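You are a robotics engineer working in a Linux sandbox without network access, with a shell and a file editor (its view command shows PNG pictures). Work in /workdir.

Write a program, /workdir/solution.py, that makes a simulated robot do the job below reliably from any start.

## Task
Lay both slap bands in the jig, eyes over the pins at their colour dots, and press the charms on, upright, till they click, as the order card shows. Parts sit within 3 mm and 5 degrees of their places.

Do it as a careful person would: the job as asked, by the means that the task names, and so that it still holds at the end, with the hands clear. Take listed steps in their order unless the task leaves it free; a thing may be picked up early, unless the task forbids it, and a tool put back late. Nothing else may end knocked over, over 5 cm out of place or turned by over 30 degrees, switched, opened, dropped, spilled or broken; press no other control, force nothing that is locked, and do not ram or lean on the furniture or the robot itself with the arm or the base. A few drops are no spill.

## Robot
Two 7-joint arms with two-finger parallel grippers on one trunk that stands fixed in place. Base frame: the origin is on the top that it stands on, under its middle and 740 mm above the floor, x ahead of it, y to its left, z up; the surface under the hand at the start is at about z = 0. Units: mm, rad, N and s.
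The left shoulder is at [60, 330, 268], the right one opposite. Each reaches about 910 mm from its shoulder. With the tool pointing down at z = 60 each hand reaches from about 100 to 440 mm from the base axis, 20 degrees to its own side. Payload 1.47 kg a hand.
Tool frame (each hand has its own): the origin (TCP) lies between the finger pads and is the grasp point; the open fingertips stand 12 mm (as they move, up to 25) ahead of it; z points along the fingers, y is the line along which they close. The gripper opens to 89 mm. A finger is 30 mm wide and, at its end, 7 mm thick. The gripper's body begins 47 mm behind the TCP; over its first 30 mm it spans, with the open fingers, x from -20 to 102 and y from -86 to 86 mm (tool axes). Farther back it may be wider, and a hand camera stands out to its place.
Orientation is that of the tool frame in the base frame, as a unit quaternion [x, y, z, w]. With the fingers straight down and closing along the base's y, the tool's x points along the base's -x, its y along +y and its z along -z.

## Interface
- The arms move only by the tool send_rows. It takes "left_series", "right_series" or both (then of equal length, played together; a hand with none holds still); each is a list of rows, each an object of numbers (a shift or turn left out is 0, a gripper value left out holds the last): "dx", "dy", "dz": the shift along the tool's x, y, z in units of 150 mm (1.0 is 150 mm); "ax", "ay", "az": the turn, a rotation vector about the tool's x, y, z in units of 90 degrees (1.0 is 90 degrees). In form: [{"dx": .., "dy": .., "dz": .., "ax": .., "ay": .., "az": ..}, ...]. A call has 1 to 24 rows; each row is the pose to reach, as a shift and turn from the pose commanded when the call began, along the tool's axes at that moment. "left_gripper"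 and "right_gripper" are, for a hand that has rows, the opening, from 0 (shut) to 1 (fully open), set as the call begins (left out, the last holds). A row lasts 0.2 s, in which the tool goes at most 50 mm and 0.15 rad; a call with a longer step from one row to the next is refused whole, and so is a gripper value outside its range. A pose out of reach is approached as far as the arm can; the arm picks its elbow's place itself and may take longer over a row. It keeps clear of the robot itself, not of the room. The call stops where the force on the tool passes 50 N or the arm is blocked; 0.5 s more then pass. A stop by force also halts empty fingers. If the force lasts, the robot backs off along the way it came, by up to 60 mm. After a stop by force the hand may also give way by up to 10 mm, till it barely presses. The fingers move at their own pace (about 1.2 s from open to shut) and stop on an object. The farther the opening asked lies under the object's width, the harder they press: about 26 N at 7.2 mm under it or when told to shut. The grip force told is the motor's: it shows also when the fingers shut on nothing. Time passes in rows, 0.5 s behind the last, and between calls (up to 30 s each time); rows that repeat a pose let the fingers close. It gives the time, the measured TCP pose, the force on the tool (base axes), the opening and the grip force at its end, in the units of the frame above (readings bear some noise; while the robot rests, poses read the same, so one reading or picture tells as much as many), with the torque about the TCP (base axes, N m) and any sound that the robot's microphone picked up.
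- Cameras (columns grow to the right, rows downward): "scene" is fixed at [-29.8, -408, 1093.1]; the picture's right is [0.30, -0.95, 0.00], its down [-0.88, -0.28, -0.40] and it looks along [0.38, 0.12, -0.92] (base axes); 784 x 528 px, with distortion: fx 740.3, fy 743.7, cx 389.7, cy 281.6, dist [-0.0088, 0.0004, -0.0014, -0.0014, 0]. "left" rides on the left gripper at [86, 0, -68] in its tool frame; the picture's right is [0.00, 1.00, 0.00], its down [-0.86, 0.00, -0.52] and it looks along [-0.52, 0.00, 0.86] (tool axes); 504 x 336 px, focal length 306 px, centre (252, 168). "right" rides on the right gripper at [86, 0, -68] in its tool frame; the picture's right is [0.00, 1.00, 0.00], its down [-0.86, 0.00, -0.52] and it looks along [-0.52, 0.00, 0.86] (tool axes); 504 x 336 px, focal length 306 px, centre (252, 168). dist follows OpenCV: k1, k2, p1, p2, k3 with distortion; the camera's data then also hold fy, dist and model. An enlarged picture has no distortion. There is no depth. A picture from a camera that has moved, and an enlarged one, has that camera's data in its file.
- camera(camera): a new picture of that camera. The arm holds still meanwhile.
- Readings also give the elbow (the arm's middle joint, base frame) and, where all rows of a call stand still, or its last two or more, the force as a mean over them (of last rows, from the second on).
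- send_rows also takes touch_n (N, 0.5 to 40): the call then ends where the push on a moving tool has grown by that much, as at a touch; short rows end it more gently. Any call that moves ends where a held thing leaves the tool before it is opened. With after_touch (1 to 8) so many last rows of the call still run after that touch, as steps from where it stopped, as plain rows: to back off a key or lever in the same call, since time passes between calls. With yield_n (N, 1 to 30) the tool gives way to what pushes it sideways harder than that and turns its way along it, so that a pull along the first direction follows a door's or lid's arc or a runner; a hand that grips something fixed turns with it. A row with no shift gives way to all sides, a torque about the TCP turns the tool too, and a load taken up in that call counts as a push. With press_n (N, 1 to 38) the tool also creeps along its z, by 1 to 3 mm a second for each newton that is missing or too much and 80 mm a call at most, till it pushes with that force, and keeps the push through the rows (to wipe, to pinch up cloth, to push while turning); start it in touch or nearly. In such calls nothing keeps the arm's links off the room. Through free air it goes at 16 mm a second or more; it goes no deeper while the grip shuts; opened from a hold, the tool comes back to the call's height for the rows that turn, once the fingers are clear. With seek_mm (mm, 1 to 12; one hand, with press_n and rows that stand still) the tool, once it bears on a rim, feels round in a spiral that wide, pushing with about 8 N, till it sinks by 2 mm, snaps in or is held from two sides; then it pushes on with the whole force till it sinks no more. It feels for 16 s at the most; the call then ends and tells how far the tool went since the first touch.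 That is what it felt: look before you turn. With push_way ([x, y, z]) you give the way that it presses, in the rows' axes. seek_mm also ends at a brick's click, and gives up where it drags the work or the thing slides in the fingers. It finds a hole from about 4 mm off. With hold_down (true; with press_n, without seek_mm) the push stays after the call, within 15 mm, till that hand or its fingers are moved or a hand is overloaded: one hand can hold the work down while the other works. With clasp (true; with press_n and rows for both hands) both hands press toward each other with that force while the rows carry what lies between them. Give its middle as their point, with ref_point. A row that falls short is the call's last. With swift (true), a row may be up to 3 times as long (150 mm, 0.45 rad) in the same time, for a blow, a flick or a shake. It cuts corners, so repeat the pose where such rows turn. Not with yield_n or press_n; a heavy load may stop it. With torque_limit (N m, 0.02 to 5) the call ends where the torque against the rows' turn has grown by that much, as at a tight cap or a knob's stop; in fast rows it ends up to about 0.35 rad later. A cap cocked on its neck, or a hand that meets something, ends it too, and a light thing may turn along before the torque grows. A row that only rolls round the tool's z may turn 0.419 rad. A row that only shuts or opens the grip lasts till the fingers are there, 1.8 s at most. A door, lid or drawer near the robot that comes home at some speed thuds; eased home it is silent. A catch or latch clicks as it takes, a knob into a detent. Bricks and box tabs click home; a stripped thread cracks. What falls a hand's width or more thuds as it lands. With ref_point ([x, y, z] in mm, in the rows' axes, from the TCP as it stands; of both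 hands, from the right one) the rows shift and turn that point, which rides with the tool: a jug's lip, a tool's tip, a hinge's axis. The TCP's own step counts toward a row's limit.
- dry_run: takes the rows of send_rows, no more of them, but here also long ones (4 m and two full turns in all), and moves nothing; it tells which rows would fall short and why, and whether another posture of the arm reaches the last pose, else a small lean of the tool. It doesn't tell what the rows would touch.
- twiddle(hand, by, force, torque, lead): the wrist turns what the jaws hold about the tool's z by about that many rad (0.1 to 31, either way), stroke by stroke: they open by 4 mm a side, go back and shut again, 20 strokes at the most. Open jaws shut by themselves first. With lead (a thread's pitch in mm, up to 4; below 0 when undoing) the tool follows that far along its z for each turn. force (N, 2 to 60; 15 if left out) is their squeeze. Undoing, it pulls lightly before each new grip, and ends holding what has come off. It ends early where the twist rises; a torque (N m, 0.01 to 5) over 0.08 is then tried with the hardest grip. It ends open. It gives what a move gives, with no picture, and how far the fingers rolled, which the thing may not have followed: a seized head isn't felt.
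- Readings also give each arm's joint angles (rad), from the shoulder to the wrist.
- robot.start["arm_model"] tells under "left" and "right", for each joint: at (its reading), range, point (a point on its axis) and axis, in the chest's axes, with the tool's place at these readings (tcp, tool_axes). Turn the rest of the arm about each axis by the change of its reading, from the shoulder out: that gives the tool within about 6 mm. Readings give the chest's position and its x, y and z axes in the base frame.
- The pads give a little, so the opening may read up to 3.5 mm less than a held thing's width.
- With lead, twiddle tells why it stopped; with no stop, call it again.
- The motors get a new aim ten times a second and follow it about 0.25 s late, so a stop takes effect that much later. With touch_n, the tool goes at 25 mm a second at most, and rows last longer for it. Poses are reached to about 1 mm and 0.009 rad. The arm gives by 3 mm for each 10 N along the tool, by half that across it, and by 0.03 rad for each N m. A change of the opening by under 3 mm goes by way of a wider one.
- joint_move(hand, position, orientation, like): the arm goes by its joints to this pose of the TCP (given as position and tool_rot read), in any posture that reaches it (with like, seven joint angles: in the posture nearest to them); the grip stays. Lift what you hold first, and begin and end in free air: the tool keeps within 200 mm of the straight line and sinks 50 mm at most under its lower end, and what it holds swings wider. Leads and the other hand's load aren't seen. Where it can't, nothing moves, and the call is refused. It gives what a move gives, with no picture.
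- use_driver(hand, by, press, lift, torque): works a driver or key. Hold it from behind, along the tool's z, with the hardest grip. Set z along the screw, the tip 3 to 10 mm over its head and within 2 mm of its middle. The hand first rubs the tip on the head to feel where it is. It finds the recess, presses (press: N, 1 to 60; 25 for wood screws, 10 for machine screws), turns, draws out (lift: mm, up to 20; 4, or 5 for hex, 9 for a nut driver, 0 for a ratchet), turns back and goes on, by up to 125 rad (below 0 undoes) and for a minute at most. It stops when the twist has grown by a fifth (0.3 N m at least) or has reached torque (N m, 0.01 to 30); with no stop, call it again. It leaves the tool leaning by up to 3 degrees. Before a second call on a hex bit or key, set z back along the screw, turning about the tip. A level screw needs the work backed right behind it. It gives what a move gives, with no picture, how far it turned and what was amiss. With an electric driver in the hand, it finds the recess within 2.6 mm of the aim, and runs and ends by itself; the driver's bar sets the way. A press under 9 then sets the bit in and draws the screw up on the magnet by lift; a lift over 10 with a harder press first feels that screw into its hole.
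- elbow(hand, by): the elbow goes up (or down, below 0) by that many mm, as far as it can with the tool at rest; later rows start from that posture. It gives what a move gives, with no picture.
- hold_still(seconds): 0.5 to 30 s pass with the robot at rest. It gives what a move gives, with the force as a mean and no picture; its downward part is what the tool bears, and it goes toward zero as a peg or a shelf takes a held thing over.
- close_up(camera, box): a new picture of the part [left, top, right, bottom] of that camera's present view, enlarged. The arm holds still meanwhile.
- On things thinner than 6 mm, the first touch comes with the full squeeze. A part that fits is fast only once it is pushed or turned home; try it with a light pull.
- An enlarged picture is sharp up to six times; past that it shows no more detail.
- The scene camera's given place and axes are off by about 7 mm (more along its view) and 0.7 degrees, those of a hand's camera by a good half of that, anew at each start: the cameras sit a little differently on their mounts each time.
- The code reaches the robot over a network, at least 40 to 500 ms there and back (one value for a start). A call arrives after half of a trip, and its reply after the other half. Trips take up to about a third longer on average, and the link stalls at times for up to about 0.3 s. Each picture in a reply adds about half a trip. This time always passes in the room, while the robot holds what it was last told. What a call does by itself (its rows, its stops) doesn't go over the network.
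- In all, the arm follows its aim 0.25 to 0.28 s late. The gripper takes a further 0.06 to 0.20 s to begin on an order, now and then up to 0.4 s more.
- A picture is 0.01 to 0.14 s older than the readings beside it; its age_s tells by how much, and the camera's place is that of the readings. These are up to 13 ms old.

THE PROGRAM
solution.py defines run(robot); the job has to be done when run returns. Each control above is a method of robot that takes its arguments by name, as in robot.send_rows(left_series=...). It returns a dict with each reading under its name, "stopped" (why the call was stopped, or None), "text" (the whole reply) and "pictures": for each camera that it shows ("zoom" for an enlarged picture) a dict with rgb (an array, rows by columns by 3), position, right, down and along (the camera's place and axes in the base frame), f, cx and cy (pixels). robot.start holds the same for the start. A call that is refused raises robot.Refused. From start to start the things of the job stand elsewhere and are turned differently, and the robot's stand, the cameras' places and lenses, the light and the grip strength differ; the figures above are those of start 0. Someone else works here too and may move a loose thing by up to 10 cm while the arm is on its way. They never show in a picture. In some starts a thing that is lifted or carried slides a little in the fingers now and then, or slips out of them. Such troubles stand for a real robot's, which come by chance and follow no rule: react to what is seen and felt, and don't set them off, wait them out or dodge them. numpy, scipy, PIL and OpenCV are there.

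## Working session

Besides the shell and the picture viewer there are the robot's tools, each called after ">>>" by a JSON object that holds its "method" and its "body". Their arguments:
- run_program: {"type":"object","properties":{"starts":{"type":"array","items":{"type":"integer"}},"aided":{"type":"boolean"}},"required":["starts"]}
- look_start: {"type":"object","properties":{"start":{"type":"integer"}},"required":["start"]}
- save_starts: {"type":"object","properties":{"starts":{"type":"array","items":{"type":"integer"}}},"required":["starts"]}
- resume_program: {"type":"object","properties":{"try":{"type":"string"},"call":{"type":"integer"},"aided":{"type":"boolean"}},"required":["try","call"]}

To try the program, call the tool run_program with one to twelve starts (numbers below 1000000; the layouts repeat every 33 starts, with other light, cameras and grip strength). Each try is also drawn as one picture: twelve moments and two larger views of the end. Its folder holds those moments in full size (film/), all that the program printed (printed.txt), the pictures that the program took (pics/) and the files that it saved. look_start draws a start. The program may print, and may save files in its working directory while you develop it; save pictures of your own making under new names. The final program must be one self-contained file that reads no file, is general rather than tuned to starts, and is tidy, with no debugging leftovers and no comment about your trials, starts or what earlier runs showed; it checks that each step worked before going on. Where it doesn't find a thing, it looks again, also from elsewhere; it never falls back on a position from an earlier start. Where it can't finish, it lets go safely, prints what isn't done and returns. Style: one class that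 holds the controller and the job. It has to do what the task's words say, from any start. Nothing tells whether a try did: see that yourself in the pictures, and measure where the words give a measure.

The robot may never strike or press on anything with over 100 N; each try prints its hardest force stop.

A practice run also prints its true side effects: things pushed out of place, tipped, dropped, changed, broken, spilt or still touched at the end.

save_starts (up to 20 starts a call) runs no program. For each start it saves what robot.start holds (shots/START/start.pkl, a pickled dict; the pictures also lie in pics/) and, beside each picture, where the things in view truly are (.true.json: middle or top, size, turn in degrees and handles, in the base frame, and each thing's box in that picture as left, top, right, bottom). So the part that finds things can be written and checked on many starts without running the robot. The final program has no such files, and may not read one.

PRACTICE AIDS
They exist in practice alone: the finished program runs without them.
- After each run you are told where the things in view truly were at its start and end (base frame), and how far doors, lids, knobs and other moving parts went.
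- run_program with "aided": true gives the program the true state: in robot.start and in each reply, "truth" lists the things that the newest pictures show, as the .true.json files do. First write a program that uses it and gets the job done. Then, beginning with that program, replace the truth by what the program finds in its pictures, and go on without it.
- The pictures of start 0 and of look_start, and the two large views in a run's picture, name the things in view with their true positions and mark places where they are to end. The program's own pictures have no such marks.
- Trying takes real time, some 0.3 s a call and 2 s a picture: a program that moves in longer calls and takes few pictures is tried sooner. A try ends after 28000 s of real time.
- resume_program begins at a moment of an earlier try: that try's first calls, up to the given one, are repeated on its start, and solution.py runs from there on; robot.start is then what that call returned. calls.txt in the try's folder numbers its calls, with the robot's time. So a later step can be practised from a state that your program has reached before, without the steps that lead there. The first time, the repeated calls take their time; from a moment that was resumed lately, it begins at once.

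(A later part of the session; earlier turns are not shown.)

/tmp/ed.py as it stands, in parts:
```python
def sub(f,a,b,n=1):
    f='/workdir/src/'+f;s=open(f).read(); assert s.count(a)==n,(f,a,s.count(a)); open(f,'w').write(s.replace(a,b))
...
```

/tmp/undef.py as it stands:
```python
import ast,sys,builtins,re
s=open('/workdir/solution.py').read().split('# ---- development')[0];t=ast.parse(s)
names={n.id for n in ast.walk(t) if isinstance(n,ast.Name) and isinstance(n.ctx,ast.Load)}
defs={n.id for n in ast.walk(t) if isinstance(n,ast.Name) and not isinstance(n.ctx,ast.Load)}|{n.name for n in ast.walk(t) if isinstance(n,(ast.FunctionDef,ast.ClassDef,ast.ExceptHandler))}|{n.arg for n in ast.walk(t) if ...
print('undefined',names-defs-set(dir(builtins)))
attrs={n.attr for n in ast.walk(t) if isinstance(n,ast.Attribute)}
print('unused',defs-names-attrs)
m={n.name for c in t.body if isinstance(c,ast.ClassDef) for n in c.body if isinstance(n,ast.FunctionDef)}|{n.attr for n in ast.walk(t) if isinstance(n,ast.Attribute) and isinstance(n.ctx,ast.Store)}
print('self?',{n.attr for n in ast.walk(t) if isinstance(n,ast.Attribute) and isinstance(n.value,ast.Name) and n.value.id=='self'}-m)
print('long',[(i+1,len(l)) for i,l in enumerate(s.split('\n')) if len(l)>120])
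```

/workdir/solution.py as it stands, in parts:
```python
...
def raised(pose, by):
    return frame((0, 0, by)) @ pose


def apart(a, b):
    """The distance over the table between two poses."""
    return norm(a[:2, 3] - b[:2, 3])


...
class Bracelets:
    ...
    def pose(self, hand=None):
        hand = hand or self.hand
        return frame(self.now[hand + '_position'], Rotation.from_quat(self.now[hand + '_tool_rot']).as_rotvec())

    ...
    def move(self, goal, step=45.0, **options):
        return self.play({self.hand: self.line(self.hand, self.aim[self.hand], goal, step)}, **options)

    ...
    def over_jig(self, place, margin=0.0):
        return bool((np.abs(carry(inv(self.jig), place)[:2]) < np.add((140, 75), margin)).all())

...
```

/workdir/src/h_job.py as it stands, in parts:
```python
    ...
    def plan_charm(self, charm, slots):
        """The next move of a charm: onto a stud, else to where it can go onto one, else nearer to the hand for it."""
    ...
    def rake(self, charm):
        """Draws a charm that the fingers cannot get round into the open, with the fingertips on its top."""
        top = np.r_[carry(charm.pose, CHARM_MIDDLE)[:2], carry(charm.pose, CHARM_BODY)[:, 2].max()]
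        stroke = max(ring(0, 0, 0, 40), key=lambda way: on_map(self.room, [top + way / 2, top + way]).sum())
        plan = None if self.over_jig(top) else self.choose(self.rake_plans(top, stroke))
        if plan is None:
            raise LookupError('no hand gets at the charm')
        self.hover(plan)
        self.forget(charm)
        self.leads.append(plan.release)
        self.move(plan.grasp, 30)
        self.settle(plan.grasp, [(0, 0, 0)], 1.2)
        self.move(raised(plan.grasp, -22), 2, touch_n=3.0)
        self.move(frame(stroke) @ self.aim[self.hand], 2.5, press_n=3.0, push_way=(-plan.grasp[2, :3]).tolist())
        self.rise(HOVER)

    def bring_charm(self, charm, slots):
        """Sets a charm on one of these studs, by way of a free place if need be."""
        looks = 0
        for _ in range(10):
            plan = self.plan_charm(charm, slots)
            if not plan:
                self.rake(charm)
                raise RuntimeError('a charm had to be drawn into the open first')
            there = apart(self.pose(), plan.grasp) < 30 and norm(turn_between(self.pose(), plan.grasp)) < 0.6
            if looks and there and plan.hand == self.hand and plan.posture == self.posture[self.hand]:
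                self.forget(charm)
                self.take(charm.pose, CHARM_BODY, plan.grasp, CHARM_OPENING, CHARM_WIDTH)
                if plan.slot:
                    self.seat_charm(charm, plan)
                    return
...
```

```bash
cd /workdir; sed -n 258,342p src/h_job.py
```

```text
        return tool((*middle[:2], tips + 8 * abs(pitch)), yaw, pitch) @ frame((-offset, 0, -tip_reach(CHARM_WIDTH)))

    def holds(self, slot):
        """The ways in which a hand could hold a charm that sits on this stud; across the band is best."""
        seat, holds = self.slot_pose(slot), []
        obstacles = self.jig_points(seat)
        for turn, offset in product(rad(np.arange(0, 360, 15)), (0, 6, -6)):
            pose = self.charm_grasp(seat, heading(seat) + turn, offset)
            if not underfoot(pose, obstacles):
                cost = 0.6 * abs(np.sin(turn)) + abs(offset) / 8
                holds += [plan for hand in SIDE
                          for plan in self.plans(hand, pose, pose, CHARM_OPENING, cost, slot=slot, offset=offset)]
        return holds

    def charm_plans(self, charm, holds):
        """Ways to take a flat charm so that it comes upright into one of these holds."""
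        obstacles = self.obstacles(charm)
        for hold, fold in product(holds, range(charm.design.folds * (tilt(charm.pose) < LEANING))):
            turn = heading(hold.release) - heading(self.jig) + 2 * np.pi * fold / charm.design.folds
            grasp = self.charm_grasp(charm.pose, heading(charm.pose) + turn, hold.offset)
            if not underfoot(grasp, obstacles):
                yield from self.plans(hold.hand, grasp, hold.release, CHARM_OPENING, hold.cost, slot=hold.slot)

    def relay_plans(self, charm, hand, near, suits):
        """Ways for this hand to bring a charm to a free place on the table, near a point, where it suits."""
        obstacles, leaning, grasps = self.obstacles(charm), tilt(charm.pose) > LEANING, []
        turns = rad([0, 10, -10, 180, 170, 190] if leaning else np.arange(0, 360, 15))
        for turn, (offset, pitch) in product(turns, ((0, 0), (7, 0), (-7, 0), (0, rad(15)), (0, -rad(15)))):
            pose = self.charm_grasp(charm.pose, facing(charm.pose) + turn, offset, pitch)
            cost = abs(offset) / 10 + 20 * abs(pitch) + leaning * (abs(np.sin(turn)) + 0.3 * abs(turn))
            grasps += self.plans(hand, pose, pose, CHARM_OPENING, cost + underfoot(pose, obstacles), pitch=pitch)
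        for plan in sorted(grasps, key=lambda plan: plan.cost)[:3]:
            held = self.would_hold(plan.grasp, charm)
            for release in self.free_places(held, hand, near, plan.pitch):
                relays = list(self.plans(hand, plan.grasp, release, CHARM_OPENING, plan.cost, slot=None))
                if relays and suits(self.charm_at(charm.design, release @ held.grasp)):
                    yield from relays
                    break

    def workplace(self, hand):
        """A place that this hand reaches with ease and the other one too."""
        return np.array([320.0, 0.3 * self.base[hand][1]])

    @staticmethod
    def would_hold(grasp, charm):
        return Thing(grasp=inv(grasp) @ charm.pose, points=CHARM_BODY, width=CHARM_WIDTH, opening=CHARM_OPENING)

    @staticmethod
    def charm_at(design, pose):
        return Thing(design=design, pose=level((*pose[:2, 3], CHARM_THICK), heading(pose)), clutter=np.empty((0, 3)))

    def plan_charm(self, charm, slots):
        """The next move of a charm: onto a stud, else to where it can go onto one, else nearer to the hand for it."""
        def ready(moved):
            return any(self.charm_plans(moved, holds[:6]))

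        def handy(moved):
            return NEAR < norm(self.spoke(setter, moved.pose)) < FAR - 100

        holds = sorted((hold for slot in slots for hold in self.holds(slot)), key=lambda hold: hold.cost)
        if not holds:
            raise LookupError('no hand reaches the stud')
        setter, near = holds[0].hand, self.workplace(holds[0].hand)
        plan = (self.choose(self.charm_plans(charm, holds))
                or self.choose(plan for hand in SIDE for plan in self.relay_plans(charm, hand, near, ready))
                or not handy(charm) and self.choose(self.relay_plans(charm, OTHER[setter], near, handy)))
        if not plan and self.barred:
            raise LookupError('no hand can take this charm to its stud')
        return plan

    def forget(self, charm):
        self.charms = [other for other in self.charms if other is not charm]
        self.spots = self.spots[norm(self.spots[:, :2] - charm.pose[:2, 3], axis=1) > 20]

    def rake_plans(self, top, stroke):
        """Ways to bring the shut fingertips a little over this point and on by the stroke."""
        shifts = np.vstack([(0, 0, 0)] + [ring(0, 0, 0, by, np.arange(0, 360, 45)) for by in (4, 8)])
        for yaw, lean, shift in product(rad(np.arange(0, 360, 20)), rad(np.arange(-45, 46, 15)), shifts):
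            edge = frame(turn=(lean, 0, 0)) @ frame((0, -7 * np.sign(lean), -tip_reach(0)))
            start = tool(top + shift + (0, 0, 14), yaw) @ edge
            for hand in SIDE:
                yield from self.plans(hand, start, frame(stroke) @ start, 1.0, 4 * abs(lean) + norm(shift) / 8)

    def rake(self, charm):
        """Draws a charm that the fingers cannot get round into the open, with the fingertips on its top."""
```

```bash
cd /tmp; cat > /tmp/e35.py <<'EOF'
from ed import *
sub('h_job.py',"""            plan = self.plan_charm(charm, slots)
            if not plan:
""","""            foiled = sum(apart(pose, charm.pose) < 12 for _, pose in self.barred) >= 8
            plan = None if foiled and not self.over_jig(charm.pose[:3, 3]) else self.plan_charm(charm, slots)
            if not plan:
""")
sub('h_job.py',"self.move(raised(plan.grasp, -22), 2, touch_n=3.0)","self.move(raised(plan.grasp, -14 - top[2]), 2, touch_n=3.0)")
EOF
python3 /tmp/e35.py; cd /workdir; grep -n "barred" src/*.py; dev/build.sh; python3 /tmp/undef.py; cp solution.py /tmp/sol035.py
```

```text
src/f_ctrl.py:37:    poses that failed are barred till a LookupError tells that no others are left.
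src/f_ctrl.py:51:        self.posture, self.barred = dict.fromkeys(SIDE, 0), []
src/f_ctrl.py:116:                            for who, bad in self.barred)
src/f_ctrl.py:263:                    self.barred.append((self.hand, goal))
src/f_ctrl.py:279:            self.barred.append((self.hand, goal))
src/h_job.py:35:            self.barred += [(hand, grasp @ level((0, 0, 0), turn)) for hand, turn in product(SIDE, (0, np.pi))]
src/h_job.py:324:        if not plan and self.barred:
src/h_job.py:361:            foiled = sum(apart(pose, charm.pose) < 12 for _, pose in self.barred) >= 8
src/h_job.py:617:                    self.barred.clear()
2076 solution.py
undefined set()
unused {None, '_', '__init__'}
self? set()
long []
```

```bash
cd /workdir; cat src/f_ctrl.py
```

```text
# ---------------------------------------------------------------- the robot and the job

OPEN, CHARM_OPENING, BAND_OPENING = 89.0, 32.0, 36.0
CARRY, HOVER, AIRY, HIGH = 82.0, 100.0, 220.0, 340.0
NEAR, FAR, ROLL = 212.0, 700.0, rad(165)
FLIP = rad(140)
WRIST = lattice((-75, 0, 60, 110), (-55, 0, 55), (-110, -160, -210))
BAND_HOLDS = (0, -20, 20, -44, 44, -70, 70, -94, 84)
PUSHES = (18.0, 26.0, 34.0)
ATTEMPTS = 8


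@lru_cache(maxsize=None)
def hand_corners(opening):
    """Points on the outside of the hand and its camera, in tool axes."""
    wide = 42 + opening / 2
    return np.vstack([finger_corners(opening, 1), finger_corners(opening, -1),
                      lattice((-20, 0, 20), np.linspace(-wide, wide, 5), (-47, -77)),
                      lattice((60, 102), (-45, 0, 45), (-47, -77))])


def underfoot(pose, obstacles, margin=1.5):
    """How many of the obstacle points (x, y, top) the fingertips would meet in taking a charm."""
    along, across = np.abs((obstacles[:, :2] - pose[:2, 3]) @ pose[:2, :2]).T
    return int(((along < 15 + margin) & (across > CHARM_WIDTH / 2 - margin) & (across < CHARM_OPENING / 2 + 7 + margin)
                & (obstacles[:, 2] > pose[2, 3] - tip_reach(CHARM_OPENING) - 1.5)).sum())


def disc_points(place, top, radii=(5, 10)):
    return np.vstack([ring(place[0], place[1], top, radius, np.arange(0, 360, 15)) for radius in radii])


class Bracelets:
    """Drives both arms through the job. A step that fails raises an error and is taken up anew;
    poses that failed are barred till a LookupError tells that no others are left.

    An arm works in one of three postures: 0 is the plain one; in 1 and -1 the wrist is flipped
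    outward, one way round or the other, so that the hand reaches close to the arm's own stand.
    """

    def __init__(self, robot):
        self.robot, self.now = robot, robot.start
        self.base = {hand: np.array(robot.start['arm_model'][hand]['point'][0][:2]) for hand in SIDE}
        self.seat = {hand: np.eye(4) for hand in SIDE}
        self.mount, self.sightings = {}, {hand: {} for hand in SIDE}
        for hand in SIDE:
            self.place_camera(hand, robot.start['pictures'][hand])
        self.aim = {hand: self.pose(hand) for hand in SIDE}
        self.posture, self.barred = dict.fromkeys(SIDE, 0), []
        self.hand, self.held, self.stud = 'left', None, Thing()
        self.jig, self.jig_known = None, False
        self.card = self.table = self.room = None
        self.table_colour, self.calibrated = {}, set()
        self.lanes = [Thing(y=y, colour=None, band=None, laid=False, done=False, failures=0) for y in LANES]
        self.slots, self.designs, self.charms, self.fallen, self.views, self.leads = [], [], [], [], [], []
        self.spots, self.surveys, self.tips, self.reviewed = np.empty((0, 3)), 0, 0, False

    # ------------------------------------------------------------ what an arm can do

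    def pose(self, hand=None):
        hand = hand or self.hand
        return frame(self.now[hand + '_position'], Rotation.from_quat(self.now[hand + '_tool_rot']).as_rotvec())

    def opening(self, hand=None):
        return self.now[(hand or self.hand) + '_width']

    def spoke(self, hand, pose):
        """The way from an arm's stand to its wrist."""
        return pose[:2, 3] - 247 * pose[:2, 2] - self.base[hand]

    def bearing(self, hand, pose):
        return np.arctan2(*self.spoke(hand, pose)[::-1])

    def roll(self, hand, pose, posture=0):
        """The tool's yaw against the arm's direction, outward positive, within the wrist's one full turn."""
        yaw = np.arctan2(pose[0, 1], -pose[1, 1])
        return wrap(SIDE[hand] * (yaw - self.bearing(hand, pose)) - posture * FLIP) + posture * FLIP

    def posture_for(self, hand, *poses):
        nearest = min(poses, key=lambda pose: norm(self.spoke(hand, pose)))
        return 0 if norm(self.spoke(hand, nearest)) > NEAR else 1 if self.roll(hand, nearest) > 0 else -1

    def slack(self, hand, pose, posture):
        """About how many mm this pose lies inside what the arm reaches."""
        radius, roll = norm(self.spoke(hand, pose)), self.roll(hand, pose, posture)
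        limits = (norm(self.spoke(OTHER[hand], pose)) - 185,
                  60 * (ROLL - abs(roll - posture * np.interp(radius, (200, 300), (FLIP, rad(170))))))
        if not posture:
            return min(*limits, radius - NEAR, FAR - radius)
        swing = np.interp(radius, (130, 260, 420), (1.3, 0.87, 0.52)) + posture * SIDE[hand] * self.bearing(hand, pose)
        return min(*limits, 100 * swing, radius - np.clip(109 + 40 * abs(wrap(roll)), 129, 182), 420 - radius,
                   440 - pose[0, 3])

    def free(self, hand, poses, opening, load=None):
        """Whether a hand and its load keep off the card, the stands and the other arm in all these poses."""
        corners = hand_corners(round(opening)) if load is None else np.vstack([hand_corners(round(opening)), load])
        points = np.vstack([carry(pose, corners) for pose in poses])
        low, high = points[points[:, 2] < 330, :2], points[points[:, 2] > 230, :2]
        pillars = [(low, base, 62) for base in self.base.values()]
        pillars += [(low, (0, 0), 55), (high, self.base[OTHER[hand]], 145)]
        if any((norm(places - axis, axis=1) < radius).any() for places, axis, radius in pillars):
            return False
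        if self.card is None:
            return True
        points = np.vstack([points] + [carry(pose, WRIST) for pose in poses])
        local = carry(inv(self.card), points)
        beside = (local[:, 0] < CARD_FACE[0, 0] - 10) | (local[:, 0] > CARD_FACE[-1, 0] + 10)
        return bool((beside | (local[:, 2] > 10) | (points[:, 2] > carry(self.card, CARD_FACE)[:, 2].max() + 20)).all())

    def within(self, hand, pose, opening, posture=0, load=None):
        """Whether this hand should be able to come down to the pose, and has not failed to."""
        return (self.slack(hand, pose, posture) > 0
                and not any(who == hand and apart(pose, bad) < 10 and abs(wrap(heading(pose) - heading(bad))) < 0.3
                            for who, bad in self.barred)
                and self.free(hand, [raised(pose, by) for by in (0, 35, 70)], opening, load))

    # ------------------------------------------------------------ moving

    def line(self, hand, start, goal, step=45.0, posture=None):
        """Poses from start to goal, a row apart; they bend round the arm's stand and slow down at the end.

        The tool turns the short way or, given a posture, the way that the wrist can.
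        """
        turns = [SIDE[hand] * self.roll(hand, pose, posture or 0) + self.bearing(hand, pose) for pose in (start, goal)]
        yaw = wrap(turns[1] - turns[0]) if posture is None else turns[1] - turns[0]
        lean = turn_between(level((0, 0, 0), yaw) @ start, goal)
        places = np.linspace(start[:3, 3], goal[:3, 3], 60)
        spokes = places[:, :2] - self.base[hand]
        radii = norm(spokes, axis=1)
        places[:, :2] += spokes * np.maximum(min(radii[0], radii[-1], 300) / radii - 1, 0)[:, None]
        run = np.r_[0, np.cumsum(norm(np.diff(places, axis=0), axis=1) + 1e-9)]
        count = max(1, np.ceil(run[-1] / step), np.ceil((abs(yaw) + norm(lean)) / 0.145))
        poses = []
        for share in np.r_[np.arange(1, count), count - 0.35, count] / count:
            pose = level((0, 0, 0), yaw * share) @ start @ frame(turn=lean * share)
            pose[:3, 3] = [np.interp(share * run[-1], run, column) for column in places.T]
            poses.append(pose)
        return poses

    def routes(self, goal, opening):
        """Ways up, across and to the goal that keep the working hand and its load off the room."""
        def moved(pose, x=None, z=0.0):
            return frame((0 if x is None else x - pose[0, 3], 0, max(0.0, z - pose[2, 3]))) @ pose

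        start = self.aim[self.hand]
        load = carry(self.held.grasp, self.held.points) if self.held else None
        if apart(start, goal) < 6 and norm(turn_between(start, goal)) < 0.1:
            yield self.line(self.hand, start, goal, 30.0)
        for z in (CARRY, HIGH):
            first, last = moved(start, z=z), moved(goal, z=z)
            for vias in ([], [moved(first, 340)], [moved(last, 340)], [moved(first, 340), moved(last, 340)]):
                stops = [start, first, *vias, last, goal]
                legs = [self.line(self.hand, a, b, posture=self.posture[self.hand])
                        if np.abs(a - b).max() > 1e-6 else [] for a, b in zip(stops, stops[1:])]
                if self.free(self.hand, sum(legs[1:], [goal]), opening, load):
                    yield sum(legs, []) or [goal]

    @staticmethod
    def rows(origin, poses):
        rows, last = [], np.zeros(3)
        for pose in poses:
            turn = turn_between(origin, pose)
            lap = 2 * np.pi * turn / max(norm(turn), 1e-9)
            last = min((turn, turn - lap, turn + lap), key=lambda other: norm(other - last))
            step = np.r_[carry(inv(origin), pose[:3, 3]) / 150, last / (np.pi / 2)]
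            rows.append(dict(zip(('dx', 'dy', 'dz', 'ax', 'ay', 'az'), map(float, step))))
        return rows

    def reachable(self, poses):
        """Asks the robot whether the working hand could follow these poses from where it is."""
        few = poses[::-1][::len(poses) // 24 + 1][::-1]
        try:
            reply = self.robot.dry_run(**{self.hand + '_series': self.rows(self.aim[self.hand], few)})
        except self.robot.Refused:
            return False
        return 'short' not in reply['text']

    def play(self, paths, opening=None, **options):
        """Sends each hand along its poses and minds what is heard and felt. Returns whether they ran to the end."""
        count = max(map(len, paths.values()))
        paths = {hand: [self.aim[hand]] + poses + poses[-1:] * (count - len(poses)) for hand, poses in paths.items()}
        for first in range(0, count, 20):
            call = {hand + '_series': self.rows(poses[first], poses[first + 1:first + 21])
                    for hand, poses in paths.items()}
            if opening is not None:
                call.update({hand + '_gripper': opening / OPEN for hand in paths})
            self.now = self.robot.send_rows(**call, **options)
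            heard = self.now['text'].partition('heard')[2].partition('\n')[0]
            if 'snap' in heard or 'pop' in heard:
                self.stud.clicked = heard.rfind('snap') > heard.rfind('pop')
            if self.now['stopped']:
                break
        for hand, poses in paths.items():
            self.follow(hand, poses[-1], unsure=self.now['stopped'] or 'press_n' in options)
        self.mind_load()
        misses = [norm(self.pose(hand)[:3, 3] - poses[-1][:3, 3]) for hand, poses in paths.items()]
        return not self.now['stopped'] and max(misses) < 12

    def mind_load(self):
        if self.held and ('left the tool' in (self.now['stopped'] or '') or self.opening() < self.held.width - 5):
            self.held = None
            self.leads.append(self.pose())
            raise RuntimeError('the thing slipped out of the fingers')

    def follow(self, hand, goal, unsure):
        """Updates the pose about which the hand's landings scatter; short moves average the scatter out."""
        miss = carry(inv(goal), self.pose(hand)[:3, 3])
        share = 1.0 if unsure or norm(miss) > 3 else min(1.0, 0.4 + norm(goal[:3, 3] - self.aim[hand][:3, 3]) / 200)
        self.aim[hand] = goal @ frame(share * miss, share * turn_between(goal, self.pose(hand)))

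    def move(self, goal, step=45.0, **options):
        return self.play({self.hand: self.line(self.hand, self.aim[self.hand], goal, step)}, **options)

    def rise(self, height, step=45.0):
        if self.aim[self.hand][2, 3] < height - 3:
            self.move(raised(self.aim[self.hand], height - self.aim[self.hand][2, 3]), step)

    def grip(self, opening):
        self.play({self.hand: [self.aim[self.hand]]}, opening)

    def settle(self, goal, points, tolerance):
        """Corrects the hand till these points of it (tool axes) stand over their places at the goal."""
        for _ in range(3):
            if norm((carry(self.aim[self.hand], points) - carry(goal, points))[:, :2], axis=1).max() > tolerance:
                self.move(goal)

    def drifted(self):
        """Whether the working arm's elbow and wrist have wandered far from their posture."""
        joints = self.now[self.hand + '_joint angles']
        return abs(joints[2]) > 1.1 or abs(joints[4] - np.pi * self.posture[self.hand]) > 1.0

    def take_posture(self, posture, goal):
        """Sets the joints anew, in free air on the arm's own side, with the wrist turned as for the goal."""
        hand, side = self.hand, SIDE[self.hand]
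        place = np.r_[self.base[hand] + (237, side * 166), AIRY]
        ahead = self.bearing(hand, frame(place))
        roll = np.clip(self.roll(hand, goal, posture), 3.0 * posture - 2.8, 3.0 * posture + 2.8)
        there = tool(place, ahead + side * self.roll(hand, self.pose()))
        if not self.try_routes(there):
            self.rise(AIRY)
        like = [0.6 * posture - side * ahead, -0.3, -0.5 * posture, 2.4, 2.95 * posture,
                0.9 - 1.8 * abs(posture), roll - 2.9 * posture]
        turn = Rotation.from_matrix(tool(place, ahead + side * roll)[:3, :3]).as_quat()
        for _ in range(10):
            with suppress(self.robot.Refused):
                self.now = self.robot.joint_move(hand=hand, position=place.tolist(), orientation=turn.tolist(),
                                                 like=[float(angle) for angle in like])
                break
        wrist = self.now[hand + '_joint angles'][4]
        self.aim[hand], self.posture[hand] = self.pose(), int(np.sign(wrist)) * (abs(wrist) > np.pi / 2)
        self.mind_load()
        if self.now['stopped']:
            raise RuntimeError(f"the change of posture ended early: {self.now['stopped']}")

    def try_routes(self, goal, opening=None, onward=None):
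        """Goes to the goal by the first route that the arm agrees to, along with a further pose behind it."""
        further = [] if onward is None else self.line(self.hand, goal, onward)
        for poses in islice(self.routes(goal, opening or self.opening()), 3):
            if self.reachable(poses + further):
                if not self.play({self.hand: poses}, opening):
                    self.barred.append((self.hand, goal))
                    raise RuntimeError(f"the move ended early: {self.now['stopped'] or 'out of reach'}")
                return True
        return False

    def go(self, goal, opening=None, onward=None, posture=None):
        """Brings the working hand to the goal, by way of a new posture if need be. Returns whether it could."""
        stale = posture != self.posture[self.hand] or self.drifted() and apart(self.pose(), goal) > 60
        if (posture is None or not stale) and self.try_routes(goal, opening, onward):
            return True
        posture = self.posture_for(self.hand, goal) if posture is None else posture
        self.take_posture(posture, goal)
        return self.posture[self.hand] == posture and self.try_routes(goal, opening, onward)

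    def travel(self, goal, opening=None, onward=None, posture=None):
        if not self.go(goal, opening, onward, posture):
            self.barred.append((self.hand, goal))
            raise RuntimeError('no way to the next pose')

    def park(self, hand):
        goal = tool(np.r_[self.base[hand] + (50, SIDE[hand] * 390), 300], SIDE[hand] * rad(60))
        if apart(self.pose(hand), goal) > 20:
            self.hand = hand
            if not self.go(goal, posture=0):
                raise RuntimeError(f'the {hand} hand could not be parked')

    def use(self, hand):
        """Parks the other hand and makes this the working one."""
        self.park(OTHER[hand])
        self.hand = hand

    @contextmanager
    def other_hand(self):
        """Lets the other hand work for a while, as this one keeps its load."""
        hand, held = self.hand, self.held
        self.hand, self.held = OTHER[hand], None
        try:
            yield
        finally:
            self.hand, self.held = hand, held

    # ------------------------------------------------------------ looking

    def place_camera(self, hand, picture):
        """The pose told for a picture's camera, less the steady offset that it shows against the tool's readings."""
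        told, pose = camera_pose(picture), self.pose(hand)
        self.sightings[hand][pose.tobytes()] = (told[:3, 3] - carry(pose, CAMERA_PLACE), turn_between(pose, told))
        offset, turn = np.median(list(self.sightings[hand].values()), 0)
        self.mount[hand] = frame(CAMERA_PLACE, turn)
        return frame(-offset) @ told

    def look(self, point=None, zoom=1.0, hand=None):
        """A picture of a hand's camera, enlarged about a point, with the fingers left out."""
        hand = hand or self.hand
        box = np.r_[0, 0, PICTURE]
        if point is not None:
            whole = self.robot.start['pictures'][hand]
            seen = carry(inv(self.pose(hand) @ self.mount[hand] @ self.seat[hand]), point)
            half = PICTURE / 2 / zoom
            middle = np.clip(seen[:2] / max(seen[2], 1) * whole['f'] + (whole['cx'], whole['cy']), half, PICTURE - half)
            box = np.round(np.r_[middle - half, middle + half])
        picture = self.robot.close_up(camera=hand, box=[int(edge) for edge in box])['pictures']['zoom']
        view = make_view(picture, self.place_camera(hand, picture), self.seat[hand])
        view.hand, view.tool = hand, view.told @ inv(self.mount[hand])
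        margin = 1.0 if hand in self.calibrated else 5.0
        for side in (1, -1):
            hide(view, carry(view.tool, finger_corners(self.opening(hand), side)), margin)
        return view

    def camera_at(self, hand, place, yaw, pitch):
        pose = tool((0, 0, 0), yaw, pitch)
        return frame(place - carry(pose, self.mount[hand][:3, 3])) @ pose

    def aimed(self, hand, point, distance, yaw, pitch=0.0):
        """The tool pose that shows a point at this distance, above the fingers in the picture."""
        way = carry(tool((0, 0, 0), yaw, pitch), (-np.sin(rad(24)), 0, np.cos(rad(24))))
        return self.camera_at(hand, point - distance * way, yaw, pitch)

    def look_down_on(self, point, distance, yaw=0.0, period=rad(30), pitch=rad(15)):
        """Takes a picture of a point from above, if it can with this pitch and this yaw plus any number of periods."""
        stations = []
        for hand, turn, lean in product(SIDE, rad(np.arange(0, 360, 30)), rad([0, -15, -30])):
            goal = self.aimed(hand, point, distance, yaw + turn, pitch + lean)
            if self.within(hand, goal, OPEN):
                effort = 0.2 * abs(self.roll(hand, goal) - self.roll(hand, self.pose(hand))) + 0.8 * (hand != self.hand)
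                stations.append((effort + 2 * abs(wrap(turn, period)) + 2 * abs(lean), hand, goal))
        for _, hand, goal in sorted(stations, key=lambda station: station[0])[:5]:
            self.use(hand)
            if self.go(goal, OPEN, posture=0):
                return self.look()
        raise LookupError('no camera can be brought there')
```

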